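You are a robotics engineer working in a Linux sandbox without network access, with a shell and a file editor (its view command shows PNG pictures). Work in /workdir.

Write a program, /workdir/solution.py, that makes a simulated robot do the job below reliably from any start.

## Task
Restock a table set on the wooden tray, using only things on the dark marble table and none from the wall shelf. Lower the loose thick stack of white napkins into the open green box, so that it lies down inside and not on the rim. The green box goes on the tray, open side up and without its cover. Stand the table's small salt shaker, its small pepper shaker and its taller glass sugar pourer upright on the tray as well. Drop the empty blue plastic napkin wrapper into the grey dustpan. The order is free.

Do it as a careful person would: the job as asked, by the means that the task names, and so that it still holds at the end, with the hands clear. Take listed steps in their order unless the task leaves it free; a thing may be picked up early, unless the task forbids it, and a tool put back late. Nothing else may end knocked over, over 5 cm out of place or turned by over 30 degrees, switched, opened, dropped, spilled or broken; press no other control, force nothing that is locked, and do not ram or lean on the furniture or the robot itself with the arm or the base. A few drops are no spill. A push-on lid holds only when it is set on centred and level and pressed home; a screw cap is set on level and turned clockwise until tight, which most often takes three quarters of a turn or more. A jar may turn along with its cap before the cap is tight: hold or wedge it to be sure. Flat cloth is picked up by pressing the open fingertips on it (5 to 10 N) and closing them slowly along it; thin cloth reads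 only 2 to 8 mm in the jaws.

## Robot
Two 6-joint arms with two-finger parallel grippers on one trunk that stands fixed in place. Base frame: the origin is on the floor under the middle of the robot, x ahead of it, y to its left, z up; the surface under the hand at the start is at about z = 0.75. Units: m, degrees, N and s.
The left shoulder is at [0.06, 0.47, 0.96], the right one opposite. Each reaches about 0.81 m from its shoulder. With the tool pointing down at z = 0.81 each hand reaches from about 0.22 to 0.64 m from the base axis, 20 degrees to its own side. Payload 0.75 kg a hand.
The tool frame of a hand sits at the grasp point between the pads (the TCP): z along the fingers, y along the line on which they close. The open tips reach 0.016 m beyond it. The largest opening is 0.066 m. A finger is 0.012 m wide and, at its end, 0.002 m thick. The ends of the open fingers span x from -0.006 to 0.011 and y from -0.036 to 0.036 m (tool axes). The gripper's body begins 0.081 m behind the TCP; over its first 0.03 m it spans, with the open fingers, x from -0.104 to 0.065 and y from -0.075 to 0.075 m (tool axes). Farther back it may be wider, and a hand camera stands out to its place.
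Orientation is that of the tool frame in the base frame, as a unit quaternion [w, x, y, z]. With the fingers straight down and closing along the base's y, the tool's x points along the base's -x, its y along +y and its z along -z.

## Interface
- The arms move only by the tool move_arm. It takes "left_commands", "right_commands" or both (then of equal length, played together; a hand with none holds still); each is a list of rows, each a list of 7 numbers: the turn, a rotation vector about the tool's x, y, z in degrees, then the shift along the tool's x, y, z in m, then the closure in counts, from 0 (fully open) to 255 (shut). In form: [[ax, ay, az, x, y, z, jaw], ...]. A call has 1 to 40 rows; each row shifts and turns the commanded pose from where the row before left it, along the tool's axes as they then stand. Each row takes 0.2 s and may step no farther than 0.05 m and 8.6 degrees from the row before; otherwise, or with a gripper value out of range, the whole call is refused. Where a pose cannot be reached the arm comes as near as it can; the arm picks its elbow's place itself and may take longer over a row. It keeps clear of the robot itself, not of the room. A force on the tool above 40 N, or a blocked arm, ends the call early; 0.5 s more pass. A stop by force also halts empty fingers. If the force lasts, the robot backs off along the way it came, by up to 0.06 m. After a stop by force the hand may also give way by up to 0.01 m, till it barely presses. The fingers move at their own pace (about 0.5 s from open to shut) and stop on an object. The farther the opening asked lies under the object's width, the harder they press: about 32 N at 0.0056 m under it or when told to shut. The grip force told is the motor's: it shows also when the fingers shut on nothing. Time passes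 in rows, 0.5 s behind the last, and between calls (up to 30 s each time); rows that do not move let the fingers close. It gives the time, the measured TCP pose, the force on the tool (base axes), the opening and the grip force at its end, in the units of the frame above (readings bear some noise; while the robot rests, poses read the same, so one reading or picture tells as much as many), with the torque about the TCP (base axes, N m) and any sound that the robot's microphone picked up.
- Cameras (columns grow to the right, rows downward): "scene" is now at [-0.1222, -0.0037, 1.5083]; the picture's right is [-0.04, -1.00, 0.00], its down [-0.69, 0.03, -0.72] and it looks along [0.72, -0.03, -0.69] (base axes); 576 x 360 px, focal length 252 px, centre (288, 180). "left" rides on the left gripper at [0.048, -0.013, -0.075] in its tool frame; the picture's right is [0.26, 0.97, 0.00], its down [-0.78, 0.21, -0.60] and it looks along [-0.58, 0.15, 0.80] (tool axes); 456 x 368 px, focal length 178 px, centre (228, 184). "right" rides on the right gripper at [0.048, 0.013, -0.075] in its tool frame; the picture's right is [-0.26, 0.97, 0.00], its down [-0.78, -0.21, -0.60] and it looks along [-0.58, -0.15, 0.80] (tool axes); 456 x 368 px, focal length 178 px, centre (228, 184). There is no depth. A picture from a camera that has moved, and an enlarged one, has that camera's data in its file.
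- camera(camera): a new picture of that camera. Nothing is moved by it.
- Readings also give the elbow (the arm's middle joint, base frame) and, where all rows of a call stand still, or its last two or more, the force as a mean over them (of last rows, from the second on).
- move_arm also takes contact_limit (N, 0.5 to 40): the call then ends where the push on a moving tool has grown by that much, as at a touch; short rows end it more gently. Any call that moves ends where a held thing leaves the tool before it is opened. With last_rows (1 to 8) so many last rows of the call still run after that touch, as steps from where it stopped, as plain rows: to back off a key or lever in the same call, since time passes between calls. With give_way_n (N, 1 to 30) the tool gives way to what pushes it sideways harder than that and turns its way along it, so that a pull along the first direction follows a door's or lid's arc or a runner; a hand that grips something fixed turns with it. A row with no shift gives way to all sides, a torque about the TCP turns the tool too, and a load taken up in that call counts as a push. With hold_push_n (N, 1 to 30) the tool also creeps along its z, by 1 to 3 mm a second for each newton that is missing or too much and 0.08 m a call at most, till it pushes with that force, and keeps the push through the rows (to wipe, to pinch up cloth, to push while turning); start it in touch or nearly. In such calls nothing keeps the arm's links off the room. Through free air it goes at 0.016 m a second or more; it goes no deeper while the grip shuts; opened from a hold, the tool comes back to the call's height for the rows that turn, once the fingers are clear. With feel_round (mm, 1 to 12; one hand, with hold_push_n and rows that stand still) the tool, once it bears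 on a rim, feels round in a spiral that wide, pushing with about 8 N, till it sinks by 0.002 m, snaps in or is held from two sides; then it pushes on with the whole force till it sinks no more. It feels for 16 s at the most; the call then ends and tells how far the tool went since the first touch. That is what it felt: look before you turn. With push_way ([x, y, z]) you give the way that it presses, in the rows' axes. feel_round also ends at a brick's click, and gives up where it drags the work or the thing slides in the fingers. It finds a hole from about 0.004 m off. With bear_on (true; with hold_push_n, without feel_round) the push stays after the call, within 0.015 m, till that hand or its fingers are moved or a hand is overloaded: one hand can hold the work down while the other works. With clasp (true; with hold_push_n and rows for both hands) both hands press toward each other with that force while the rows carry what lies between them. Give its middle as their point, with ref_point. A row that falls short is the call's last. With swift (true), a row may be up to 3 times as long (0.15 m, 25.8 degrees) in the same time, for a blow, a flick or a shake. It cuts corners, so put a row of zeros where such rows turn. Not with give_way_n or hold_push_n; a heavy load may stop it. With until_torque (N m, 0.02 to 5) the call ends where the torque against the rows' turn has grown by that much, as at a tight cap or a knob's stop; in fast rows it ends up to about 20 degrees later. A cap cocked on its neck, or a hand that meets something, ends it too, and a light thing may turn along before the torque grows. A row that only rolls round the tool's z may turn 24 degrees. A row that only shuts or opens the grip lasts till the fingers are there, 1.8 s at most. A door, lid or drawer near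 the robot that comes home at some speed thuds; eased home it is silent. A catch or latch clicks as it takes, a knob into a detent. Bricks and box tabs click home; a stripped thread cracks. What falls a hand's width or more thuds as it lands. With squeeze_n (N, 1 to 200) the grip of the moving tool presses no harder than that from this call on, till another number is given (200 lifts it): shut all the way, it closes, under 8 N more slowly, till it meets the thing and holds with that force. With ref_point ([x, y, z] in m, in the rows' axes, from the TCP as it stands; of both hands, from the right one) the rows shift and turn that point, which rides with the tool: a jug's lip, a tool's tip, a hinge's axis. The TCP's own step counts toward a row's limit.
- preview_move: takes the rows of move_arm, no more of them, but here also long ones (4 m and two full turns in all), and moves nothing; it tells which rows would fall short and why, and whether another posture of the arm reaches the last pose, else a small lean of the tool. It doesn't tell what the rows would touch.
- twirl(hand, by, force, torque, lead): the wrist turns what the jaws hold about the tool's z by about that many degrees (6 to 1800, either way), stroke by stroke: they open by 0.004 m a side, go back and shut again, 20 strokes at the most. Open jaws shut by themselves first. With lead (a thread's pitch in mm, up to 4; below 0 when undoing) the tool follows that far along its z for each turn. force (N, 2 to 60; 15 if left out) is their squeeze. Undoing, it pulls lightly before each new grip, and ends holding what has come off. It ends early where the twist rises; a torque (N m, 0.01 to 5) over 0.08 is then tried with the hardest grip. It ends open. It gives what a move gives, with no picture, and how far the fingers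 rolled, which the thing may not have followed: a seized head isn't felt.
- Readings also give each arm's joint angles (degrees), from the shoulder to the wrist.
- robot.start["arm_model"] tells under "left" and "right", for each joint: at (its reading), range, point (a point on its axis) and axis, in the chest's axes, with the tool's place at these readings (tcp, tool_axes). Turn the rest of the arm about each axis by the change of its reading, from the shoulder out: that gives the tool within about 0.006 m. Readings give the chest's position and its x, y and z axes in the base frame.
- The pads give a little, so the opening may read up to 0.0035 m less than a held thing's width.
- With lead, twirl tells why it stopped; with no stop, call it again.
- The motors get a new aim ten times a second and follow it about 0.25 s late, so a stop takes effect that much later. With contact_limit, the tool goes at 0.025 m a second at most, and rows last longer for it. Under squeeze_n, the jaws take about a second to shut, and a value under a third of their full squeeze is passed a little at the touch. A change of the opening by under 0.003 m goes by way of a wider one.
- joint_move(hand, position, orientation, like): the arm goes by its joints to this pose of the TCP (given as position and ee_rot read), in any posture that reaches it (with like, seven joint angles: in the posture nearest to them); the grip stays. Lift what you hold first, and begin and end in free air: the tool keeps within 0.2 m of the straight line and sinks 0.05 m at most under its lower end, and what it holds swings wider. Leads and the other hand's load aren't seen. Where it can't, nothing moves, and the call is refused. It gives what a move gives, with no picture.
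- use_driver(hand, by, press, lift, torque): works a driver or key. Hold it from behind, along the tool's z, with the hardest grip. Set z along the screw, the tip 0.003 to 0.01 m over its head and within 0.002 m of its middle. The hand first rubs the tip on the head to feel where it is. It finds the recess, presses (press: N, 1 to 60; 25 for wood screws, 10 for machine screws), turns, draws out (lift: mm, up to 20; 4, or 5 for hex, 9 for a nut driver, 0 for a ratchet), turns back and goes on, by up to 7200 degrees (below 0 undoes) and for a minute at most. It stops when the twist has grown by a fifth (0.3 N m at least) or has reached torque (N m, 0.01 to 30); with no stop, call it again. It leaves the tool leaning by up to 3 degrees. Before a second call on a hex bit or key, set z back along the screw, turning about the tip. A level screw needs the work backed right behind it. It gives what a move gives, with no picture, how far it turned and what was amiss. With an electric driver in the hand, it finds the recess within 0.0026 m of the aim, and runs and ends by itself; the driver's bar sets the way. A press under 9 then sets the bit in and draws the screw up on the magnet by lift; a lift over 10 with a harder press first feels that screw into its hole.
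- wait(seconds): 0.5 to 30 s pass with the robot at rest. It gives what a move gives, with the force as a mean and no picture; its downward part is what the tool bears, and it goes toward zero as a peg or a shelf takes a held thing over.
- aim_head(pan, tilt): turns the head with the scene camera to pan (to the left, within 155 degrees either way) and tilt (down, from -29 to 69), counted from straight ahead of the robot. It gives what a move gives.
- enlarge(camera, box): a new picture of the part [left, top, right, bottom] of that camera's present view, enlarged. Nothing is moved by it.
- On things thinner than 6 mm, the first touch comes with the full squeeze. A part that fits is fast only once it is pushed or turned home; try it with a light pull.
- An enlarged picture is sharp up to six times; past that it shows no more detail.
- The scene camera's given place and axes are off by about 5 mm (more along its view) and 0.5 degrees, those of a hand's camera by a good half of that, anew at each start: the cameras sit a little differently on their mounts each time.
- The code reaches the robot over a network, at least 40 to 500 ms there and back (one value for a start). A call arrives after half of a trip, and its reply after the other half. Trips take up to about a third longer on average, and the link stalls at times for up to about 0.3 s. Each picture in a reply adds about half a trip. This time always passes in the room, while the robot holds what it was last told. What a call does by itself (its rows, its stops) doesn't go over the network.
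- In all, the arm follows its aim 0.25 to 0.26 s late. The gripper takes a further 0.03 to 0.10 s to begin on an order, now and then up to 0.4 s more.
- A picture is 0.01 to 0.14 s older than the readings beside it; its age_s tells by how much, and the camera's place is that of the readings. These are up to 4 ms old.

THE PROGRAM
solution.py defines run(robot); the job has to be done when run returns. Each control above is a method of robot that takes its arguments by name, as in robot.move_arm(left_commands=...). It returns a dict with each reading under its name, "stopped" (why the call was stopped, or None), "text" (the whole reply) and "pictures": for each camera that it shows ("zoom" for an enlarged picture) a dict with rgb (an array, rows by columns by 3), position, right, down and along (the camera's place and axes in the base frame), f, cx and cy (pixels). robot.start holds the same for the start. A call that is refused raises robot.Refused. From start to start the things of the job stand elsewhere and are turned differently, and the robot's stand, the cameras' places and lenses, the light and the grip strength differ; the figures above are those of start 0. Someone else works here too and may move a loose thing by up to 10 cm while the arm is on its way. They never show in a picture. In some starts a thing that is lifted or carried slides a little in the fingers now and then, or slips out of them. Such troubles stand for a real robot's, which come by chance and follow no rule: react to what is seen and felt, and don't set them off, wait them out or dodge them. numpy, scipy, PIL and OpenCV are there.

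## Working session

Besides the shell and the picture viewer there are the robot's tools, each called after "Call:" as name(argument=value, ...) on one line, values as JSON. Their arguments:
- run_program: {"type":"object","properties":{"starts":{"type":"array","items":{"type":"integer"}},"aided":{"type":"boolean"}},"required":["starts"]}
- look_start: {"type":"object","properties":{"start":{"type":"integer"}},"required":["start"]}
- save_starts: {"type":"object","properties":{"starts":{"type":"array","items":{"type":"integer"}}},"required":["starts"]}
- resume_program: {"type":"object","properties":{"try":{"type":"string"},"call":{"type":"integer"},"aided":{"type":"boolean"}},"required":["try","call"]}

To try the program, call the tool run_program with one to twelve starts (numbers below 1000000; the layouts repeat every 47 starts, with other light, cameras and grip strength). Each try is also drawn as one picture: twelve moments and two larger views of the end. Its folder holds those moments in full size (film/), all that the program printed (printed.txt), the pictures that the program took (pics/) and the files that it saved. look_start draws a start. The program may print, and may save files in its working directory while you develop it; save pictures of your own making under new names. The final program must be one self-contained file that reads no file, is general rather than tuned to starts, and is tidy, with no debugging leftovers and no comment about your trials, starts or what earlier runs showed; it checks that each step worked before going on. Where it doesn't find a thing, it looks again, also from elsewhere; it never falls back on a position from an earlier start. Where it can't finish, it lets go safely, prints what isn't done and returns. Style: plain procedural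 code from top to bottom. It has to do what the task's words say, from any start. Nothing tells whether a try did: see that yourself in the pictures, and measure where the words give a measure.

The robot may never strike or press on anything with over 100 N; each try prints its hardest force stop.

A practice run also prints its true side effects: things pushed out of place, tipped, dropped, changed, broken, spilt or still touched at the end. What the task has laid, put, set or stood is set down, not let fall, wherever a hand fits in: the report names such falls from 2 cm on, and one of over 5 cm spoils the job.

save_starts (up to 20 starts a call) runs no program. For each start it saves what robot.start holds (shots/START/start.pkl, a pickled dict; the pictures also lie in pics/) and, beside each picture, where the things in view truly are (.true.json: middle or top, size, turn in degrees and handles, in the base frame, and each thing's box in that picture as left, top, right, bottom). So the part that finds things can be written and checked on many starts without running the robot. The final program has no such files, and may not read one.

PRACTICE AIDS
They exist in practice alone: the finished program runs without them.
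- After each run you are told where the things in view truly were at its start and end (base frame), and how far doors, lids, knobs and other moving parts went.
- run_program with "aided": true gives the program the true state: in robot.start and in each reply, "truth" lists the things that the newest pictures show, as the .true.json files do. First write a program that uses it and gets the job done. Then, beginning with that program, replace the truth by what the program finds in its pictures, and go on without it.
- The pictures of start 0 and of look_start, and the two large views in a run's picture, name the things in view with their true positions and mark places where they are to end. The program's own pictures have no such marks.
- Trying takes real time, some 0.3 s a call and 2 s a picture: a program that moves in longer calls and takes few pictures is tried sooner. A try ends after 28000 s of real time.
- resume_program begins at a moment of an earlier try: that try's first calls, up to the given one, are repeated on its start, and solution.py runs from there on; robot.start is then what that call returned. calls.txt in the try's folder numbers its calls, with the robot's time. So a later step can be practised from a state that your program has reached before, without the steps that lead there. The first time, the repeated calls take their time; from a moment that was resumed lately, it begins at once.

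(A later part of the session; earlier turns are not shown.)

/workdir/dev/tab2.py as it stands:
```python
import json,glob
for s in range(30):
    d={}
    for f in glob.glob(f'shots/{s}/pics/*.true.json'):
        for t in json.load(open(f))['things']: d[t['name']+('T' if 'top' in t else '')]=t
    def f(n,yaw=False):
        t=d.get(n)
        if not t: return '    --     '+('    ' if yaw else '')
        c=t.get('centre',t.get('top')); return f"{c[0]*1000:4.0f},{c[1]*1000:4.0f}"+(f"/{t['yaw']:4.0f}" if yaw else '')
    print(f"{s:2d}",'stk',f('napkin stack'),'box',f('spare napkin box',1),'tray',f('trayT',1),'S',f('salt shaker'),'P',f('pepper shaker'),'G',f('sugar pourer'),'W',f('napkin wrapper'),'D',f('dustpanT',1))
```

```bash
cd /workdir/dev; cat act.py devlib.py exp11.py mk.sh; cat exp8.py
```

```text
# ------------------------------------------------------------ looking around
CLEAR_HEIGHT = 0.93


def travel(hand, p, R, height=CLEAR_HEIGHT, step=0.04, within=None, opening=None):
    """Rise to a height, cross over and come down to a tool pose."""
    at, axes = tool_pose(hand)
    poses = [(at, axes), (np.r_[at[:2], max(at[2], height)], axes), (np.r_[p[:2], max(p[2], height)], R), (p, R)]
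    path = [q for a, b in zip(poses, poses[1:]) if np.linalg.norm(a[0] - b[0]) + np.abs(a[1] - b[1]).max() > 0.002
            for q in line(hand, a, b, step)]
    stopped = follow(hand, path, opening)
    devmove(hand, p, R, stopped)  # DEV
    return stopped or (within and move(hand, p, R, within=within))


def park(hand):
    travel(hand, np.array([0.22, 0.49 * SIDE[hand], 1.06]), pointing(0), 1.0, opening=FULL_OPENING)


def survey():
    """Map the table with the head camera."""
    note(state["robot"].aim_head(pan=0, tilt=50))
    for hand in SIDE:
        park(hand)
    view = table_view()
    state["table colour"] = marble_pattern(view)[2]
    tray = find_block(dict(from_head(view), **{"depth spread": 0.015}), "tray")
    state["head error"] = tray["lift"] if tray else 0
    view = from_head(view)
    state["marble"], bare, _ = marble_pattern(view, view["hidden"])
    state["bare"] = bare > 0
    things["deck"] = {"p": UP * TABLE, "yaw": 0}
    for name in ("tray", "dustpan", "stack", "box", "wrapper", *JARS):
        spot(view, name)
    devsave("survey", view)  # DEV


def spot(view, name, near=None):
    """Look for a thing in a picture, anywhere or near a point, and note where it is. Says whether it was found."""
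    if name in JARS:
        low, high = ((0.15, -0.62), (0.62, 0.25)) if near is None else (near - 0.13, near + 0.13)
        others = [things[other]["p"] for other in JARS if other != name and other in things]
        found = next((f for f in find_jar(view, name, low, high)
                      if f["score"] > 0.5 and all(np.linalg.norm(f["p"] - p) > 0.035 for p in others)), None)
    elif name == "wrapper":
        found = find_wrapper(view)
    else:
        found = find_block(view, name)
    devfound(name, found)  # DEV
    if found:
        things[name] = found
    return bool(found)


def calibrate(hand):
    """Find out how an arm's readings differ from the truth."""
    side = SIDE[hand]
    views = []
    for x, y, yaw, lean in ((0.42, 0.40, -10, 10), (0.33, 0.27, 20, -15), (0.33, 0.10, -60, 0)):
        move(hand, [x, y * side, 0.98], pointing(np.radians(yaw * side), np.radians(lean)), step=0.04)
        views.append(picture(hand))
    find_mount(hand, views + [state["robot"].start["pictures"][hand]])
    for view in views:
        view = locate(hand, view)
        devsave("calib", view)  # DEV


def recheck(hand, name):
    """Look at a thing with a hand's camera. Says whether it still stands about where it was."""
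    before = things[name]
    view = hand_view(hand)
    devsave(name, view)  # DEV
    return spot(view, name, before["p"]) and np.linalg.norm(things[name]["p"] - before["p"]) < 0.015


# ------------------------------------------------------ shakers and the pourer
JAR_GRIP = {"pourer": 0.123, "salt": 0.072, "pepper": 0.072}


def jar_grip(name, foot, yaw, lean):
    R = pointing(yaw, lean)
    return foot + UP * JAR_GRIP[name] - 0.003 * R[:, 0], R


def plan_jar(hand, name):
    """The lean, the heading for picking a jar up, and the spot and heading for setting it down."""
    def best_heading(foot, lean, among):
        return min((cost(hand, *jar_grip(name, foot, yaw, lean), FULL_OPENING, (name,), among), yaw)
                   for yaw in bearing(hand, foot) + np.radians(np.arange(-75, 76, 15)))

    planned = dict(things, box=box_spot())
    spots = [(p, clearance(footprint(name, p, 0), (name, "tray"), planned)) for p in tray_spots(JARS[name][5] + 0.02)]
    spots = sorted((p for p, room in spots if room > 0.025), key=lambda p: np.linalg.norm(p - SHOULDER))[:12]
    options = []
    for lean in np.radians([0, 10, 20, 30]):
        pick_cost, pick_yaw = best_heading(things[name]["p"], lean, things)
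        for p in spots:
            place_cost, place_yaw = best_heading(p, lean, things)
            crowding = 3 * np.exp(-clearance(footprint(name, p, 0), (name, "tray"), planned) / 0.03)
            options.append((pick_cost + place_cost + crowding + lean, lean, pick_yaw, p, place_yaw))
    best = min(options, key=lambda option: option[0])
    log("plan", name, round(best[0], 2), np.degrees(best[1]), np.degrees(best[2]), best[3], np.degrees(best[4]))  # DEV
    return best[1:]


def move_jar(name):
    hand = "right"
    lean, yaw, target, end_yaw = plan_jar(hand, name)
    p, R = jar_grip(name, things[name]["p"], yaw, lean)
    travel(hand, p + UP * 0.09, R, opening=FULL_OPENING)
    recheck(hand, name)
    p, R = jar_grip(name, things[name]["p"], yaw, lean)
    move(hand, p + UP * 0.04, R, within=0.003)
    recheck(hand, name)
    p, R = jar_grip(name, things[name]["p"], yaw, lean)
    move(hand, p + UP * 0.03, R, within=0.002)
    move(hand, p, R, step=0.008, within=0.003)
    set_jaws(hand, 0, 4, squeeze_n=200)
    at, axes = tool_pose(hand)
    held = axes.T @ (things[name]["p"] - at) * [1, 0, 1]
    devsave("held " + name, hand_view(hand))  # DEV
    R = rot_z(end_yaw - yaw) @ axes
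    p = target - R @ held
    travel(hand, p + UP * 0.02, R, height=at[2] + 0.1, step=0.025, within=0.003)
    devsave("over " + name, hand_view(hand))  # DEV
    move(hand, p - UP * 0.004, R, step=0.004)
    set_jaws(hand, FULL_OPENING, 4)
    things[name] = {"p": target, "yaw": 0}
    move(hand, p + UP * 0.07, R, step=0.015)
    devsave("placed " + name, hand_view(hand))  # DEV


# --------------------------------------------------------------- the wrapper
def move_wrapper(turn=0.0, inward=0.02):
    hand = "left"
    wrapper = things["wrapper"]
    yaw = wrapper["yaw"] - np.radians(105) + turn
    R = pointing(yaw, np.radians(10))
    p = wrapper["p"] - inward * heading(wrapper["yaw"]) + UP * 0.02
    travel(hand, p + UP * 0.12, R, opening=FULL_OPENING)
    recheck(hand, "wrapper")
    move(hand, p + UP * 0.04, R, within=0.003)
    move(hand, p, R, step=0.008)
    set_jaws(hand, 0, 6, squeeze_n=200)
    devsave("held wrapper", hand_view(hand))  # DEV
    move(hand, p + UP * 0.13, R, step=0.02)
    devsave("lifted wrapper", hand_view(hand)); close_view(p + UP * 0.1, 0.15)  # DEV
    pan = things["dustpan"]
    goal = pan["p"] + 0.015 * heading(pan["yaw"]) - inward * heading(wrapper["yaw"])
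    R = from_vector(np.cross(heading(bearing(hand, goal)), UP) * np.radians(15)) @ R
    move(hand, goal + UP * 0.15, R, step=0.025)
    move(hand, goal + UP * 0.05, R, step=0.015)
    close_view(goal, 0.15)  # DEV
    set_jaws(hand, FULL_OPENING, 3)
    move(hand, goal + UP * 0.17, R, step=0.02)
    things["wrapper"] = {"p": pan["p"], "yaw": wrapper["yaw"]}
    close_view(goal, 0.15)  # DEV


# ----------------------------------------------------------------- the stack
DIAGONAL = 0.0728


def corner_grip(p, yaw, height=0.031):
    """The tool pose that takes the stack by the corner from which `yaw` heads for its middle."""
    return p - heading(yaw) * (DIAGONAL - 0.024) + UP * height, pointing(yaw)


def quarter_turns(yaw):
    return yaw + np.arange(4) * np.pi / 2


def nearest_quarter(yaw, to):
    return to + wrap(yaw - to, np.pi / 2)


def stack_in_box(box, yaw, tilt, ahead, height):
    """The stack's pose, dipping toward `yaw`, with the middle of its underside so far ahead of and above the box's."""
    return box["p"] + heading(yaw) * ahead + UP * height, rot_z(yaw) @ rot_y(tilt) @ rot_z(np.pi / 4)


def tool_for(pose, held):
    """The tool pose that brings a held thing to a pose."""
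    R = pose[1] @ held[1].T
    return pose[0] - R @ held[0], R


def move_stack(tilt=np.radians(18), height=0.031):
    hand = "left"
    box = things["box"]
    ideal = (np.array([-(DIAGONAL - 0.02), 0, height]), TOOL_DOWN @ rot_z(np.pi / 4))
    box_yaw = min(quarter_turns(box["yaw"] + np.pi / 4),
                  key=lambda a: cost(hand, *tool_for(stack_in_box(box, a, tilt, 0, 0.027), ideal), 0.05, ("box", "stack")))
    p, R = tool_for(stack_in_box(box, box_yaw, 0, 0, 0.12), ideal)
    travel(hand, p, R, opening=FULL_OPENING)
    recheck(hand, "box")
    box = things["box"]
    box_yaw = nearest_quarter(box["yaw"] + np.pi / 4, box_yaw)

    stack = things["stack"]
    yaw = min(quarter_turns(stack["yaw"] + np.pi / 4),
              key=lambda a: cost(hand, *corner_grip(stack["p"], a), FULL_OPENING, ("stack",)))
    p, R = corner_grip(stack["p"], yaw, height)
    travel(hand, p + UP * 0.1, R)
    recheck(hand, "stack")
    stack = things["stack"]
    yaw = nearest_quarter(stack["yaw"] + np.pi / 4, yaw)
    p, R = corner_grip(stack["p"], yaw, height)
    back = heading(yaw) * 0.006
    move(hand, p - back + UP * 0.035, R, within=0.002)
    move(hand, p - back, R, step=0.01)
    move(hand, p, R, step=0.004, within=0.002)
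    set_jaws(hand, 0, 4, squeeze_n=200)
    view = hand_view(hand)
    devsave("held stack", view)  # DEV
    at, axes = tool_pose(hand)
    lying = fit_block(view, "stack", stack["p"], stack["yaw"], 0.015)
    devfound("stack", lying)  # DEV
    held = (axes.T @ (lying["p"] - at), axes.T @ rot_z(nearest_quarter(lying["yaw"], yaw + np.pi / 4)))
    devheld("table", held)  # DEV
    pull = next(d for d in np.arange(0, 0.12, 0.01)
                if clearance(footprint("stack", lying["p"] - heading(yaw) * d, lying["yaw"]), ("stack", "box")) > 0.012)
    move(hand, at - heading(yaw) * pull + UP * 0.002, R, step=0.008)
    move(hand, at - heading(yaw) * pull + UP * 0.09, R, step=0.012)
    move(hand, *tool_for(stack_in_box(box, box_yaw, 0, -0.01, 0.095), held), step=0.02)
    move(hand, *tool_for(stack_in_box(box, box_yaw, tilt, -0.01, 0.095), held), step=0.015, within=0.003)
    views = [hand_view(hand), close_view(box["p"] + UP * 0.08)]
    devsave("over box", views)  # DEV
    at, axes = tool_pose(hand)
    for looks in (views[:1], views):  # DEV
        p, R, score = fit_outline([(v, tint(v, "stack")) for v in looks], BLOCKS["stack"][0], at + axes @ held[0], axes @ held[1], np.array([0.01, 0.01, 0.01, 0.1, 0.1, 0.1]), 0.015)
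        devheld(f"air {score:.2f}", (axes.T @ (p - at), axes.T @ R))  # DEV
    held = (axes.T @ (p - at), axes.T @ R)
    move(hand, *tool_for(stack_in_box(box, box_yaw, tilt, -0.012, 0.09), held), step=0.01, within=0.002)
    move(hand, *tool_for(stack_in_box(box, box_yaw, tilt, -0.012, 0.066), held), step=0.005, within=0.003)
    close_view(box["p"] + UP * 0.05, 0.1)  # DEV
    move(hand, *tool_for(stack_in_box(box, box_yaw, tilt, 0.003, 0.066), held), step=0.003)
    close_view(box["p"] + UP * 0.05, 0.1)  # DEV
    move(hand, *tool_for(stack_in_box(box, box_yaw, tilt, 0.003, 0.027), held), step=0.004)
    close_view(box["p"] + UP * 0.05, 0.1); tlog("napkin stack"); tlog("spare napkin box")  # DEV
    set_jaws(hand, 0.06, 6)
    close_view(box["p"] + UP * 0.05, 0.1); tlog("napkin stack"); tlog("spare napkin box")  # DEV
    shift(hand, UP * 0.08, step=0.015)
    devsave("in box", hand_view(hand)); close_view(box["p"] + UP * 0.05, 0.1); tlog("napkin stack")  # DEV
    del things["stack"]


# ------------------------------------------------------------------- the box
def plan_box(spots):
    box = things["box"]
    options = []
    for lean in np.radians([15, 25, 35, 45]):
        for side in (1, -1):
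            pick_cost, yaw = min((cost("left", *wall_grip(box["p"], a, side, lean), 0.03, ("box",)), a)
                                 for a in quarter_turns(box["yaw"]))
            options += [(pick_cost + c + lean, lean, side, yaw, p, end_yaw) for c, p, end_yaw in box_places(spots, side, lean)]
    best = min(options, key=lambda option: option[0])
    log("plan box", round(best[0], 2), np.degrees(best[1]), best[2], np.degrees(best[3]), best[4], np.degrees(best[5]))  # DEV
    return best[1:]


def move_box():
    hand = "left"
    recheck(hand, "box")
    spots = sorted(tray_spots(0.075), key=lambda p: np.linalg.norm(p - MIRROR @ SHOULDER))[:16]
    lean, side, yaw, target, end_yaw = plan_box(spots)
    p, R = wall_grip(things["box"]["p"], yaw, side, lean)
    travel(hand, p + UP * 0.07 - heading(yaw) * 0.02, R, opening=0.03)
    recheck(hand, "box")
    box = things["box"]
    yaw = nearest_quarter(box["yaw"], yaw)
    p, R = wall_grip(box["p"], yaw, side, lean)
    move(hand, p + UP * 0.03, R, within=0.002)
    move(hand, p, R, step=0.008, within=0.002)
    set_jaws(hand, 0, 3, squeeze_n=200)
    devsave("held box", hand_view(hand))  # DEV
    p, R = wall_grip(target, end_yaw, side, lean)
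    travel(hand, p + UP * 0.075, R, height=p[2] + 0.075, step=0.02, within=0.003)
    devsave("over tray", [hand_view(hand), close_view(target + UP * 0.08)]); tlog("spare napkin box")  # DEV
    move(hand, p - UP * 0.003, R, step=0.006)
    set_jaws(hand, 0.025, 3)
    move(hand, p + UP * 0.08, R, step=0.015)
    things["box"] = {"p": target, "yaw": end_yaw}
    devsave("box placed", hand_view(hand))  # DEV
import pickle
np.set_printoptions(precision=4,suppress=True,linewidth=250)
LOG=open('log.txt','w'); DEV={'n':-1,'truth':{},'t':0}
def log(*a):
    print(*[np.round(x,1) if isinstance(x,np.ndarray) and x.size and np.abs(x).max()>1.5 else x for x in a],file=LOG); LOG.flush()
def devnote(r):
    DEV['n']+=1; DEV['t']=r.get('time',DEV['t'])
    if 'left_position' in r: DEV['r']=r
    for t in r.get('truth',[]): DEV['truth'][t['name']+('_top' if 'top' in t else '')]=t
    return r
def devmove(h,p,R,stopped):
    at,ax=tool_pose(h); a=arms[h]
    e='jaws' if p is None else f"err={np.round(1000*(at-p),1)} rot={np.degrees(np.linalg.norm(to_vector(ax@R.T))):.1f}"
    snd=[l for l in DEV['r']['text'].split('\n') if 'sound' in l or 'heard' in l]
    log(f"[{DEV['n']}] t={DEV['t']} {h[0]} p={at} {e} F={np.round(a['force'],0)} open={a['opening']} grip={a['grip']}",('STOP '+stopped[:110]) if stopped else '',*snd)
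def T(name): return DEV['truth'][name]
def tlog(name): log('   ',{k:v for k,v in T(name).items() if k not in('box','size')})
rad=np.radians
NAME={'stack':'napkin stack','box':'spare napkin box','tray':'tray_top','dustpan':'dustpan_top','wrapper':'napkin wrapper','pourer':'sugar pourer','salt':'salt shaker','pepper':'pepper shaker'}
def devsave(tag,view):
    import copy
    keep=lambda v:{k:x for k,x in v.items() if k not in TINTS and k not in('colours','light')}
    with open('views.pkl','ab') as f:
        pickle.dump(dict(tag=tag,n=DEV['n'],views=[keep(v) for v in (view if isinstance(view,list) else [view])],truth=dict(DEV['truth']),things=copy.deepcopy(things),colour=state['table colour'],tool={h:tool_pose(h) for h in arms},opening={h:arms[h]['opening'] for h in arms}),f)
def devfound(name,f):
    t=DEV['truth'].get(NAME.get(name)); e=''
    if f and t:
        e=f"vs truth {((f['p']-np.array(t.get('centre',t.get('top'))))[:2]*1000).round(0)}"
        if 'yaw' in t and name in BLOCKS: e+=f" {np.degrees(wrap(f['yaw']-rad(t['yaw']+90*(name=='tray')),BLOCKS[name][1])):.1f}"
    log('found',name,f and f"{f['p'].round(3)} {np.degrees(f['yaw']):.0f} s={f['score']:.2f}",e)
def devheld(tag,held):
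    log('held',tag,(held[0]*1000).round(1),np.degrees(to_vector(held[1]@(TOOL_DOWN@rot_z(np.pi/4)).T)).round(1))
def hand_mask(view, hand):
    p, R = tool_pose(hand)
    points = hand_points(p, R, arms[hand]["opening"])
    mask = np.array(view["hidden"], np.uint8)
    for part in (points[:40:2], points[1:40:2], points[40:]):
        cv2.fillConvexPoly(mask, cv2.convexHull(project(view, part).astype(np.int32)), 1)
    return dict(view, hidden=mask > 0)
def overlay(name,views,shape,p,R):
    ims=[]
    for v in views:
        im=v['rgb'][...,::-1].copy(); im[v['hidden']]//=2; pts,_=outline(v,shape,p,R)
        for u in project(v,p+pts@R.T): cv2.circle(im,tuple(np.clip(u,-9,999).astype(int)),1,(0,0,255),-1)
        ims.append(im[:360])
    cv2.imwrite(name,np.hstack(ims))
def measure(hand,held,tag):
    at,axes=tool_pose(hand); pivot=held[1].T@-held[0]; shape=BLOCKS['stack'][0]-pivot
    views=[hand_mask(close_view(at+axes@held[0],.11),hand),hand_view(hand)]
    for looks in (views[:1],views):
        p,R,score=fit_outline([(v,tint(v,'stack')) for v in looks],shape,at,axes@held[1],np.array([.003,.003,.003,.1,.1,.1]),.02)
        new=(axes.T@(p-R@pivot-at),axes.T@R); c=p-R@pivot+R[:,2]*.017; t=T('napkin stack')
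        log('>> air',tag,f'{score:.2f}','open',arms[hand]['opening'],'turn',np.degrees(to_vector(R@(axes@held[1]).T)@axes).round(1),'shift',(axes.T@(p-at)*1000).round(1),'c err',((c-t['centre']-DEV['off'])*1000).round(1),'top err',round(1000*((p+shape@R.T)[:,2].max()-t['top_z']),1))
    overlay(f'air_{tag}.png',views,shape,p,R)
    return new
def st(tag):
    close_view(things['box']['p']+UP*.05,.1); s=T('napkin stack'); b=T('spare napkin box')
    log('>>',tag,'stack-box',((np.array(s['centre'])-b['centre'])*1000).round(),'top',s['top_z'],'box',b['centre'],b['yaw'],b['tilt'],'open',arms['left']['opening'],arms['left']['force'].round())
def move_stack(tilt=rad(20),lean=rad(17),height=.020,inset=.030):
    hand='left'; box=things['box']; R0=pointing(0,lean)
    ideal=(R0.T@np.array([DIAGONAL-.02,0,-height]),R0.T@rot_z(np.pi/4))
    box_yaw=min(quarter_turns(box['yaw']+np.pi/4),key=lambda a:cost(hand,*tool_for(stack_in_box(box,a,tilt,0,.027),ideal),.05,('box','stack')))
    travel(hand,*tool_for(stack_in_box(box,box_yaw,tilt,0,.11),ideal),opening=FULL_OPENING); recheck(hand,'box')
    box=things['box']; box_yaw=nearest_quarter(box['yaw']+np.pi/4,box_yaw)
    DEV['off']=(box['p']-T('spare napkin box')['centre'])*[1,1,0]
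    def grip(c,a): return c-heading(a)*(DIAGONAL-inset)+UP*height,pointing(a,lean)
    stack=things['stack']; yaw=min(quarter_turns(stack['yaw']+np.pi/4),key=lambda a:cost(hand,*grip(stack['p'],a),FULL_OPENING,('stack',)))
    p,R=grip(stack['p'],yaw); travel(hand,p-R[:,2]*.09,R); recheck(hand,'stack')
    stack=things['stack']; yaw=nearest_quarter(stack['yaw']+np.pi/4,yaw); p,R=grip(stack['p'],yaw); back=heading(yaw)*.01
    move(hand,p-back+UP*.035,R,within=.002); move(hand,p-back,R,step=.01); move(hand,p,R,step=.004)
    set_jaws(hand,0,4,squeeze_n=200); at,axes=tool_pose(hand)
    lying=fit_block(hand_mask(close_view(stack['p'],.11),hand),'stack',stack['p'],stack['yaw'],.015); devfound('stack',lying)
    held=(axes.T@(lying['p']-at),axes.T@rot_z(nearest_quarter(lying['yaw'],yaw+np.pi/4))); log('>> gripped',arms[hand]['opening'],(rot_z(-yaw)@(lying['p']-at)*1000).round(1),round(lying['score'],2))
    pull=next(d for d in np.arange(0,.12,.01) if clearance(footprint('stack',lying['p']-heading(yaw)*d,lying['yaw']),('stack','box','deck'))>.012)
    if move(hand,at-heading(yaw)*pull+UP*.002,R,step=.008) or move(hand,at-heading(yaw)*pull+UP*.09,R,step=.012): return st('LOST')
    if move(hand,*tool_for(stack_in_box(box,box_yaw,0,-.01,.095),held),step=.015): return st('LOST')
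    if move(hand,*tool_for(stack_in_box(box,box_yaw,tilt,-.01,.10),held),step=.015): return st('LOST')
    held=measure(hand,held,'a')
    for ahead,z,step,within in((-.012,.092,.01,.002),(-.012,.068,.005,None),(.003,.068,.003,None),(.003,.03,.004,None)):
        stop=move(hand,*tool_for(stack_in_box(box,box_yaw,tilt,ahead,z),held),step=step,within=within); st(f'{ahead} {z} {stop and stop[-30:]}')
        if stop: break
    set_jaws(hand,.06,6); st('opened'); shift(hand,UP*.1,step=.015); park(hand); st('end')
def run(robot):
    begin(robot); survey(); calibrate('left'); move_stack()
#!/bin/bash
cd /workdir; cat dev/core.py dev/see.py dev/plan.py dev/act.py dev/devlib.py "$@" > solution.py; python3 -m py_compile solution.py && echo ok
def run(robot):
    begin(robot); survey()
    calibrate('right')
    for n in JARS: move_jar(n)
    park('right'); calibrate('left')
    move_wrapper(); move_stack(); move_box(); park('left')
    devsave('end',from_head(table_view()))
```

```bash
cd /workdir/runs; for s in 11 13 5 21; do echo "== $s"; cut -c1-200 015_start$s/log.txt | tail -32; done; ls 015_start21 015_start21/pics
```

```text
== 11
[3] t=7.1 r p=[ 0.2181 -0.4897  1.0555] err=[-1.9  0.3 -4.5] rot=1.2 F=[11. -0.  5.] open=0.0662 grip=0.1 
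found tray [ 0.638 -0.106  0.75 ] 10 s=1.00 vs truth [6. 0.] -0.3
found dustpan [0.654 0.248 0.75 ] 0 s=0.71 vs truth [4. 8.] 0.3
found stack [0.423 0.232 0.75 ] 7 s=0.96 vs truth [3. 2.]
found box [0.356 0.02  0.75 ] -36 s=1.00 vs truth [4. 2.] -0.3
found wrapper [0.566 0.471 0.75 ] 106 s=1.00 vs truth [-17.  -0.]
found pourer [ 0.329 -0.28   0.75 ] 0 s=0.73 vs truth [ 3. -1.]
found salt [ 0.281 -0.116  0.75 ] 0 s=0.85 vs truth [1. 1.]
found pepper [ 0.368 -0.167  0.75 ] 0 s=0.83 vs truth [1. 2.]
[11] t=14.7 l p=[0.4218 0.397  0.975 ] err=[ 1.8 -3.  -5. ] rot=0.9 F=[-10.   4.  -2.] open=0.066 grip=0.1 
[13] t=17.5 l p=[0.3306 0.2747 0.9819] err=[0.6 4.7 1.9] rot=0.5 F=[-9.  7. -4.] open=0.066 grip=0.1 
[15] t=21.1 l p=[0.3308 0.0986 0.9783] err=[ 0.8 -1.4 -1.7] rot=0.4 F=[-10.  13.  -2.] open=0.066 grip=0.0 
mount left [-2.3 -1.1  4.4] 0.37609717589659
locate left surprise [-0.1  1.2 -0.2] [ 0.1 -0.1 -0. ] sd [2.4 0.8 1.1]
locate left surprise [1.3 3.4 0.3] [-0.3  0.  -0.1] sd [0.8 1.4 0.6]
locate left surprise [-0.6 -1.3 -1.4] [0.3 0.1 0.1] sd [0.5 0.8 0.6]
[17] t=26.6 l p=[0.3496 0.0626 0.8969] err=[-0.1  0.6  0. ] rot=0.6 F=[ 3. -2.  4.] open=0.066 grip=0.0 
locate left surprise [-0.2 -0.2  0.2] [0. 0. 0.] sd [0.6 0.5 0.5]
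found box [0.356 0.019 0.75 ] -36 s=0.95 vs truth [4. 1.] -0.4
[19] t=31.2 l p=[0.3686 0.2745 0.8535] err=[-0.3 -0.2 -2.5] rot=0.8 F=[ 1. -1.  5.] open=0.066 grip=0.0 
locate left surprise [-0.1 -0.2  0.4] [0.2 0.2 0.1] sd [0.6 0.7 0.5]
found stack [0.421 0.225 0.75 ] 6 s=0.67 vs truth [ 1. -5.]
[21] t=33.9 l p=[0.3817 0.2558 0.8076] err=[ 1.5 -1.8  2.6] rot=0.3 F=[-6.  7.  5.] open=0.066 grip=0.1 
[22] t=35.0 l p=[0.3782 0.2582 0.8023] err=[-2.   0.6 -2.7] rot=0.4 F=[-2.  3.  4.] open=0.066 grip=0.0 
[23] t=35.8 l p=[0.3812 0.256  0.8049] err=[ 1.1 -1.6 -0.1] rot=0.1 F=[-5.  2. -5.] open=0.066 grip=0.1 
[24] t=37.4 l p=[0.388  0.2561 0.7874] err=[ 7.8 -1.6 17.4] rot=2.6 F=[-7.  7. 35.] open=0.066 grip=0.0 
[25] t=38.5 l p=[0.3924 0.2529 0.7904] err=[ 4.4  1.5 20.4] rot=3.1 F=[ 4. -3.  7.] open=0.066 grip=0.0 STOP stopped in row 2 (left hand): the force on the tool passed its limit at 40 N (the readings 
[26] t=40.7 l p=[0.3947 0.2535 0.7936] jaws F=[3. 0. 8.] open=0.0358 grip=24.5 
found stack [0.441 0.227 0.75 ] 13 s=0.87 vs truth [7. 2.]
>> gripped 0.0358 [ 53.    8.3 -43.6] 0.87
[28] t=44.7 l p=[0.3093 0.3181 0.7922] err=[-7.1  2.3 -3.4] rot=1.0 F=[ 1. -2.  0.] open=0.0002 grip=20.6 STOP stopped in row 13 (left hand): the held thing left the tool; the commanded pose is now th
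>> LOST stack-box [ 46. 351. -13.] top 0.784 box [0.352, 0.018, 0.78] 54.0 0 open 0.0002 [ 1. -2.  0.]
== 13
[3] t=7.5 r p=[ 0.2188 -0.4905  1.0592] err=[-1.2 -0.5 -0.8] rot=1.0 F=[ 8. -1.  9.] open=0.0662 grip=0.0 
found tray [ 0.582 -0.098  0.75 ] 2 s=0.98 vs truth [ 0. -2.] -0.3
found dustpan [0.65  0.242 0.75 ] 0 s=0.71 vs truth [0. 2.] 0.1
found stack [0.421 0.228 0.75 ] 6 s=0.96 vs truth [ 1. -2.]
found box [0.339 0.079 0.75 ] -35 s=1.00 vs truth [ 1. -2.] 0.2
found wrapper [0.564 0.467 0.75 ] 105 s=1.00 vs truth [-19.  -4.]
found pourer [ 0.414 -0.448  0.75 ] 0 s=0.81 vs truth [ 1. -4.]
found salt [ 0.286 -0.1    0.75 ] 0 s=0.76 vs truth [-1. -2.]
found pepper [ 0.38  -0.244  0.75 ] 0 s=0.85 vs truth [-1. -2.]
[11] t=18.4 l p=[0.4233 0.4012 0.9778] err=[ 3.3  1.2 -2.2] rot=0.4 F=[-12.   3.  -2.] open=0.0663 grip=0.1 
[13] t=22.0 l p=[0.3304 0.2716 0.9791] err=[ 0.4  1.6 -0.9] rot=0.8 F=[-10.   6.  -3.] open=0.0663 grip=0.0 
[15] t=26.1 l p=[0.3309 0.1009 0.9792] err=[ 0.9  0.9 -0.8] rot=0.6 F=[-9. 14. -3.] open=0.0663 grip=0.0 
mount left [-4.3 -2.1  4. ] 0.4627317855778925
locate left surprise [ 2.3 -2.  -0.1] [ 2.6 -1.2  0.8] sd [1.9 1.1 1.1]
locate left surprise [-0.6  2.1 -0.9] [ 0.5  0.2 -0.1] sd [0.6 0.9 0.7]
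locate left surprise [ 0.5 -0.7  1. ] [ 0.1  0.4 -0.1] sd [1.1 1.  0.8]
[17] t=32.2 l p=[0.3318 0.1208 0.8976] err=[ 0.1 -0.6  0.7] rot=0.1 F=[ 1. -2.  6.] open=0.0663 grip=0.0 
locate left surprise [-1.3 -0.3 -0.7] [-0.2 -0.4 -0. ] sd [0.9 0.5 0.8]
found box [0.339 0.079 0.75 ] -35 s=0.91 vs truth [ 1. -2.] 0.0
[19] t=37.5 l p=[0.3646 0.2709 0.8568] err=[-2.1 -0.5  0.7] rot=0.9 F=[ 3. -1.  7.] open=0.0663 grip=0.1 
locate left surprise [ 0.2 -0.2 -0.1] [-0.  0. -0.] sd [0.7 0.8 0.6]
found stack [0.419 0.222 0.75 ] 6 s=0.68 vs truth [-1. -8.]
[21] t=41.0 l p=[0.3797 0.254  0.8042] err=[ 2.2 -1.  -0.8] rot=0.4 F=[-7.  5.  5.] open=0.0663 grip=0.1 
[22] t=42.1 l p=[0.3754 0.2563 0.8021] err=[-2.2  1.3 -2.9] rot=0.6 F=[ 9. -7. -8.] open=0.0663 grip=0.2 
[23] t=43.2 l p=[0.3784 0.2536 0.8057] err=[ 0.9 -1.5  0.7] rot=0.1 F=[-1.  2. -9.] open=0.0663 grip=0.0 
[24] t=44.9 l p=[0.3865 0.2529 0.7862] err=[ 9.  -2.1 16.2] rot=2.5 F=[-5.  3. 29.] open=0.0663 grip=0.0 
[25] t=46.8 l p=[0.3941 0.2468 0.787 ] err=[ 8.7 -2.  17. ] rot=3.0 F=[ 3. -2.  9.] open=0.0659 grip=0.0 STOP stopped in row 5 (left hand): the force on the tool passed its limit at 40 N (the readings
[26] t=49.3 l p=[0.3972 0.2471 0.7908] jaws F=[ 1.  2. 12.] open=0.0332 grip=30.9 
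found stack [0.442 0.219 0.75 ] 12 s=0.87 vs truth [ 6. -2.]
>> gripped 0.0332 [ 52.4   5.8 -40.8] 0.87
[28] t=54.4 l p=[0.3146 0.3101 0.792 ] err=[-4.5  0.7 -0.8] rot=0.9 F=[-4. -0. -1.] open=0.0001 grip=26.0 STOP stopped in row 13 (left hand): the held thing left the tool; the commanded pose is now th
>> LOST stack-box [ 44. 235.  22.] top 0.854 box [0.338, 0.081, 0.78] -35.0 0 open 0.0001 [-4. -0. -1.]
== 5
found stack [0.368 0.289 0.75 ] 7 s=1.00 vs truth [-2.  9.]
found box [0.342 0.053 0.75 ] 15 s=1.00 vs truth [-2.  8.] 0.7
found wrapper [0.51 0.53 0.75] 108 s=1.00 vs truth [-23.   9.]
found pourer [ 0.316 -0.324  0.75 ] 0 s=0.79 vs truth [-1.  6.]
found salt [ 0.343 -0.119  0.75 ] 0 s=0.89 vs truth [-3.  8.]
found pepper [ 0.234 -0.103  0.75 ] 0 s=0.89 vs truth [-3.  7.]
[11] t=16.7 l p=[0.4205 0.4019 0.981 ] err=[0.5 1.9 1. ] rot=0.6 F=[-14.   3.  -4.] open=0.0662 grip=0.0 
[13] t=20.2 l p=[0.3341 0.2735 0.9789] err=[ 4.1  3.5 -1.1] rot=0.7 F=[-14.   8.  -6.] open=0.0662 grip=0.0 
[15] t=24.3 l p=[0.3283 0.1015 0.9787] err=[-1.7  1.5 -1.3] rot=0.3 F=[-11.  16.  -4.] open=0.0662 grip=0.0 
mount left [ 5.2 -1.7 -3.2] 0.4337013511680887
locate left surprise [-3.   9.   4.2] [-1.4  0.7 -1.6] sd [1.1 0.7 0.5]
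locate left surprise [ 0.6 -1.7 -1.6] [-0.5  0.4  0.2] sd [0.5 1.1 0.5]
locate left surprise [-2.6 -1.6 -1.6] [-0.  0.  0.] sd [0.5 1.2 0.6]
[17] t=30.8 l p=[0.3082 0.0721 0.8991] err=[ 3.1 -2.1  2.3] rot=0.4 F=[ 2. -4.  6.] open=0.0662 grip=0.0 
locate left surprise [0.4 0.3 0.7] [-0.1 -0.  -0. ] sd [1.3 1.5 0.5]
found box [0.342 0.053 0.75 ] 14 s=0.93 vs truth [-2.  8.] -0.1
[19] t=36.9 l p=[0.323  0.2359 0.8566] err=[-2.   0.9  0.6] rot=0.9 F=[ 2. -3.  6.] open=0.0662 grip=0.0 
locate left surprise [-0.7  1.3 -1.5] [0.1 0.2 0.1] sd [0.6 0.4 0.4]
found stack [0.368 0.29  0.75 ] 7 s=0.90 vs truth [-2. 10.]
[21] t=40.0 l p=[0.3329 0.2467 0.8033] err=[-1.8 -1.6 -1.7] rot=0.5 F=[ 2. -4.  5.] open=0.0662 grip=0.0 
[22] t=41.1 l p=[0.334 0.249 0.801] err=[-0.8  0.7 -4. ] rot=0.5 F=[  9. -11.  -7.] open=0.0662 grip=0.0 
[23] t=42.2 l p=[0.333  0.2512 0.8027] err=[-1.7  2.9 -2.3] rot=0.9 F=[  3.  -4. -10.] open=0.0662 grip=0.1 
[24] t=43.3 l p=[0.3348 0.2468 0.8066] err=[ 0.  -1.5  1.6] rot=0.5 F=[-2. -0. -8.] open=0.0662 grip=0.2 
[25] t=44.4 l p=[0.3373 0.2455 0.8076] err=[ 2.5 -2.8  2.6] rot=0.9 F=[ 6. -6.  0.] open=0.0662 grip=0.0 
[26] t=46.1 l p=[0.3374 0.2471 0.7737] err=[ 2.6 -1.2  3.7] rot=1.2 F=[ 3. -4.  6.] open=0.0662 grip=0.2 
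[27] t=47.6 l p=[0.3394 0.2572 0.7691] err=[-1.6  1.1 -0.9] rot=0.6 F=[-2.  3.  5.] open=0.0662 grip=0.1 
[28] t=50.3 l p=[0.3396 0.2583 0.7688] jaws F=[-2.  1.  4.] open=0.0406 grip=22.0 
found stack [0.373 0.297 0.75 ] 6 s=0.31 vs truth [-2.  7.]
>> gripped 0.0406 [ 51.1  -1.7 -18.8] 0.31
[30] t=52.4 l p=[0.3265 0.2419 0.7701] err=[-0.6 -0.7 -0.7] rot=0.5 F=[-1.  4. -6.] open=0.0404 grip=21.9 
[31] t=54.5 l p=[0.3259 0.2413 0.8201] err=[ -1.2  -1.4 -38.6] rot=0.4 F=[-3.  4.  5.] open=0.0 grip=17.4 STOP stopped in row 7 (left hand): the held thing left the tool; the commanded pose is now the
>> LOST stack-box [ 27. 242. -13.] top 0.784 box [0.344, 0.045, 0.78] 104.0 0 open 0.0 [-3.  4.  5.]
== 21
locate left surprise [ 0.5 -1.3  0.9] [ 0.1  0.1 -0. ] sd [0.8 0.5 0.7]
found box [0.275 0.152 0.75 ] -6 s=0.82 vs truth [ 3. -1.] -1.6
[19] t=34.1 l p=[0.3177 0.3184 0.8575] err=[-2.5  0.6  1.4] rot=0.6 F=[ 2. -3.  7.] open=0.0662 grip=0.1 
locate left surprise [ 0.  -1.1 -0.2] [-0.   0.1 -0.1] sd [0.8 1.  0.9]
found stack [0.374 0.273 0.75 ] 6 s=0.73 vs truth [ 4. -7.]
[21] t=37.2 l p=[0.3338 0.3051 0.8035] err=[ 0.9 -1.3 -1.5] rot=0.2 F=[-9.  6.  4.] open=0.0662 grip=0.0 
[22] t=38.2 l p=[0.3332 0.3072 0.8036] err=[ 0.2  0.8 -1.4] rot=0.3 F=[  3.  -3. -10.] open=0.0662 grip=0.0 
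[23] t=39.8 l p=[0.3331 0.306  0.7723] err=[ 0.1 -0.4  2.3] rot=0.2 F=[ 5. -1.  8.] open=0.0662 grip=0.0 
[24] t=41.3 l p=[0.3411 0.2996 0.7701] err=[ 0.5 -0.5  0.1] rot=0.1 F=[-10.   6.   6.] open=0.0662 grip=0.1 
[25] t=48.9 l p=[0.3421 0.2985 0.7699] jaws F=[-6.  4.  6.] open=0.0165 grip=33.3 
found stack [0.397 0.268 0.75 ] -2 s=0.58 vs truth [8. 3.]
>> gripped 0.0165 [ 62.1  11.  -19.9] 0.58
[27] t=50.7 l p=[0.3336 0.3065 0.7715] err=[-0.7  1.7 -0.3] rot=0.3 F=[10. -8. -9.] open=0.0165 grip=32.8 
[28] t=53.1 l p=[0.3332 0.3039 0.8583] err=[-1.1 -0.8 -1.6] rot=0.4 F=[ -1.   2. -11.] open=0.0165 grip=33.3 
[29] t=56.7 l p=[0.2168 0.1946 0.8646] err=[ 1.8  1.6 -0.3] rot=1.2 F=[-3. 11.  0.] open=0.0115 grip=31.9 
[30] t=58.7 l p=[0.2232 0.1844 0.8884] err=[ 1.5 -0.5 -0.7] rot=0.7 F=[-6. 11. -2.] open=0.0106 grip=29.5 
locate left surprise [ 0.4  0.3 -0.4] [-0.1 -0.2  0.1] sd [0.8 1.  0.8]
>> air a 0.76 open 0.0106 turn [-6.7 15.3  5. ] shift [ -2.7 -18.5  -0.5] c err [  0.1 -16.9  19.4] top err 8.2
>> air a 0.36 open 0.0106 turn [ 9.5 -0.7  2.2] shift [ 12.6 -22.1  -0.9] c err [-11.1 -17.9  32.9] top err 2.8
[33] t=62.8 l p=[0.2436 0.1949 0.8839] err=[-0.7  0.1 -0.4] rot=0.5 F=[-5. 13. -1.] open=0.0105 grip=29.2 
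>> -0.012 0.092 None stack-box [ 2. 15. 47.] top 0.894 box [0.277, 0.164, 0.78] 89.0 0 open 0.0105 [-5. 13. -1.]
[35] t=65.2 l p=[0.245  0.1955 0.8605] err=[0.7 0.7 0.2] rot=0.5 F=[ 1. -4.  6.] open=0.0105 grip=29.1 
>> -0.012 0.068 None stack-box [ 1. 11. 32.] top 0.872 box [0.286, 0.166, 0.78] 91.0 0 open 0.0105 [ 1. -4.  6.]
[37] t=67.7 l p=[0.2536 0.1842 0.8602] err=[-0.2  1.  -0.1] rot=0.5 F=[-8. 13. -0.] open=0.0105 grip=29.0 
>> 0.003 0.068 None stack-box [ 1.  6. 31.] top 0.872 box [0.295, 0.162, 0.78] 93.0 0 open 0.0105 [-8. 13. -0.]
[39] t=71.1 l p=[0.2544 0.1821 0.826 ] err=[ 0.5 -1.1  3.7] rot=0.7 F=[ 2. -6. 20.] open=0.009 grip=24.5 
>> 0.003 0.03 None stack-box [-1.  2. 15.] top 0.839 box [0.308, 0.157, 0.78] 99.0 0 open 0.009 [ 2. -6. 20.]
[41] t=74.8 l p=[0.2539 0.1819 0.8229] jaws F=[ 1. -3. 15.] open=0.0597 grip=0.1 
>> opened stack-box [  2.   3. -10.] top 0.839 box [0.297, 0.135, 0.807] 96.0 34 open 0.0597 [ 1. -3. 15.]
[43] t=77.5 l p=[0.2546 0.1823 0.9212] err=[ 0.7  0.4 -1.8] rot=0.6 F=[-2.  1. -9.] open=0.0597 grip=0.1 
[44] t=80.8 l p=[0.2168 0.4894 1.0574] err=[-3.2 -0.6 -2.6] rot=1.5 F=[ 1. -1. -9.] open=0.0659 grip=0.1 
>> end stack-box [13.  3. 17.] top 0.842 box [0.296, 0.141, 0.78] 98.0 0 open 0.0659 [ 1. -1. -9.]
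015_start21:
air_a.png
calls.txt
film
film.png
log.txt
pics
printed.txt
solution.py
views.pkl

015_start21/pics:
000_left.json
000_left.png
000_right.json
000_right.png
000_scene.json
000_scene.png
005_scene.json
005_scene.png
006_zoom.json
006_zoom.png
007_zoom.json
007_zoom.png
008_zoom.json
008_zoom.png
009_zoom.json
009_zoom.png
010_zoom.json
010_zoom.png
011_zoom.json
011_zoom.png
014_left.json
014_left.png
016_left.json
016_left.png
019_left.json
019_left.png
022_left.json
022_left.png
024_left.json
024_left.png
032_zoom.json
032_zoom.png
038_zoom.json
038_zoom.png
039_left.json
039_left.png
042_zoom.json
042_zoom.png
044_zoom.json
044_zoom.png
046_zoom.json
046_zoom.png
049_zoom.json
049_zoom.png
052_zoom.json
052_zoom.png
056_zoom.json
056_zoom.png
```

```bash
cd /workdir/dev; python3 tab2.py; cat grid.py show.sh
```

```text
 0 stk     --      box     --          tray     --          S     --      P     --      G     --      W     --      D     --         
 1 stk     --      box     --          tray     --          S     --      P     --      G     --      W     --      D     --         
 2 stk     --      box     --          tray     --          S     --      P     --      G     --      W     --      D     --         
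 3 stk     --      box     --          tray     --          S     --      P     --      G     --      W     --      D     --         
 4 stk     --      box     --          tray     --          S     --      P     --      G     --      W     --      D     --         
 5 stk     --      box     --          tray     --          S     --      P     --      G     --      W     --      D     --         
 6 stk     --      box     --          tray     --          S     --      P     --      G     --      W     --      D     --         
 7 stk     --      box     --          tray     --          S     --      P     --      G     --      W     --      D     --         
 8 stk     --      box     --          tray     --          S     --      P     --      G     --      W     --      D     --         
 9 stk     --      box     --          tray     --          S     --      P     --      G     --      W     --      D     --         
10 stk     --      box     --          tray     --          S     --      P     --      G     --      W     --      D     --         
11 stk     --      box     --          tray     --          S     --      P     --      G     --      W     --      D     --         
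12 stk     --      box     --          tray     --          S     --      P     --      G     --      W     --      D     --         
13 stk     --      box     --          tray     --          S     --      P     --      G     --      W     --      D     --         
14 stk     --      box     --          tray     --          S     --      P     --      G     --      W     --      D     --         
15 stk     --      box     --          tray     --          S     --      P     --      G     --      W     --      D     --         
16 stk     --      box     --          tray     --          S     --      P     --      G     --      W     --      D     --         
17 stk     --      box     --          tray     --          S     --      P     --      G     --      W     --      D     --         
18 stk     --      box     --          tray     --          S     --      P     --      G     --      W     --      D     --         
19 stk     --      box     --          tray     --          S     --      P     --      G     --      W     --      D     --         
20 stk     --      box     --          tray     --          S     --      P     --      G     --      W     --      D     --         
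21 stk     --      box     --          tray     --          S     --      P     --      G     --      W     --      D     --         
22 stk     --      box     --          tray     --          S     --      P     --      G     --      W     --      D     --         
23 stk     --      box     --          tray     --          S     --      P     --      G     --      W     --      D     --         
24 stk     --      box     --          tray     --          S     --      P     --      G     --      W     --      D     --         
25 stk     --      box     --          tray     --          S     --      P     --      G     --      W     --      D     --         
26 stk     --      box     --          tray     --          S     --      P     --      G     --      W     --      D     --         
27 stk     --      box     --          tray     --          S     --      P     --      G     --      W     --      D     --         
28 stk     --      box     --          tray     --          S     --      P     --      G     --      W     --      D     --         
29 stk     --      box     --          tray     --          S     --      P     --      G     --      W     --      D     --         
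import sys,cv2,numpy as np
out,n,w=sys.argv[1],int(sys.argv[2]),int(sys.argv[3])
ims=[]
for f in sys.argv[4:]:
    im=cv2.imread(f); im=cv2.resize(im,(w,int(im.shape[0]*w/im.shape[1])),interpolation=cv2.INTER_AREA if w<im.shape[1] else cv2.INTER_CUBIC)
    cv2.putText(im,'/'.join(f.split('/')[-3::2])[-28:],(3,14),0,0.45,(0,255,255),1); ims.append(im)
h=max(i.shape[0] for i in ims)
ims=[np.pad(i,((0,h-i.shape[0]),(0,0),(0,0))) for i in ims]
while len(ims)%n: ims.append(ims[0]*0)
cv2.imwrite(out,np.vstack([np.hstack(ims[i:i+n]) for i in range(0,len(ims),n)]))
#!/bin/bash
# show.sh [npics] [cols] [width] : newest run's log and last pictures
cd /workdir; d=${RUN:-$(ls -d runs/* | tail -1)}; echo $d
grep -v "^right_\|^chest\|^head\|^left_\|^time" $d/log.txt | tail -${LINES_:-40} | cut -c1-${CUT:-250}
python3 dev/grid.py dev/g.png ${2:-4} ${3:-420} $(ls $d/pics/*.png | tail -${1:-12})
```

```bash
cd /workdir; cat dev/tab2.py; ls shots | head -40; ls -R shots/3 | head; ls start0 start0/*; df -h . | tail -1; nproc; free -g
```

```text
import json,glob
for s in range(30):
    d={}
    for f in glob.glob(f'shots/{s}/pics/*.true.json'):
        for t in json.load(open(f))['things']: d[t['name']+('T' if 'top' in t else '')]=t
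    def f(n,yaw=False):
        t=d.get(n)
        if not t: return '    --     '+('    ' if yaw else '')
        c=t.get('centre',t.get('top')); return f"{c[0]*1000:4.0f},{c[1]*1000:4.0f}"+(f"/{t['yaw']:4.0f}" if yaw else '')
    print(f"{s:2d}",'stk',f('napkin stack'),'box',f('spare napkin box',1),'tray',f('trayT',1),'S',f('salt shaker'),'P',f('pepper shaker'),'G',f('sugar pourer'),'W',f('napkin wrapper'),'D',f('dustpanT',1))
0
1
10
11
12
13
14
15
16
17
18
19
2
20
21
22
23
24
25
26
27
28
29
3
4
5
6
7
8
9
shots/3:
pics
start.pkl

shots/3/pics:
000_left.json
000_left.png
000_left.true.json
000_right.json
000_right.png
start0:
pics

start0/pics:
000_left.json
000_left.png
000_right.json
000_right.png
000_scene.json
000_scene.png
/dev/vda        252G  1.9G   80G   3% /
2
               total        used        free      shared  buff/cache   available
Mem:               3           0           3           0           0           3
Swap:              0           0           0
```

```bash
cd /workdir; python3 dev/grid.py dev/g.png 3 560 runs/015_start21/pics/0{24_left,32_zoom,38_zoom,39_left,42_zoom,49_zoom}.png runs/015_start5/pics/*zoom.png 2>&1 | tail -1; ls runs/015_start5/pics/*.png | tail -5; python3 dev/grid.py dev/g.png 3 560 runs/015_start21/pics/0{24_left,32_zoom,38_zoom,39_left,42_zoom,49_zoom}.png
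```

```text
runs/015_start5/pics/019_left.png
runs/015_start5/pics/022_left.png
runs/015_start5/pics/025_left.png
runs/015_start5/pics/036_zoom.png
runs/015_start5/pics/040_zoom.png
```

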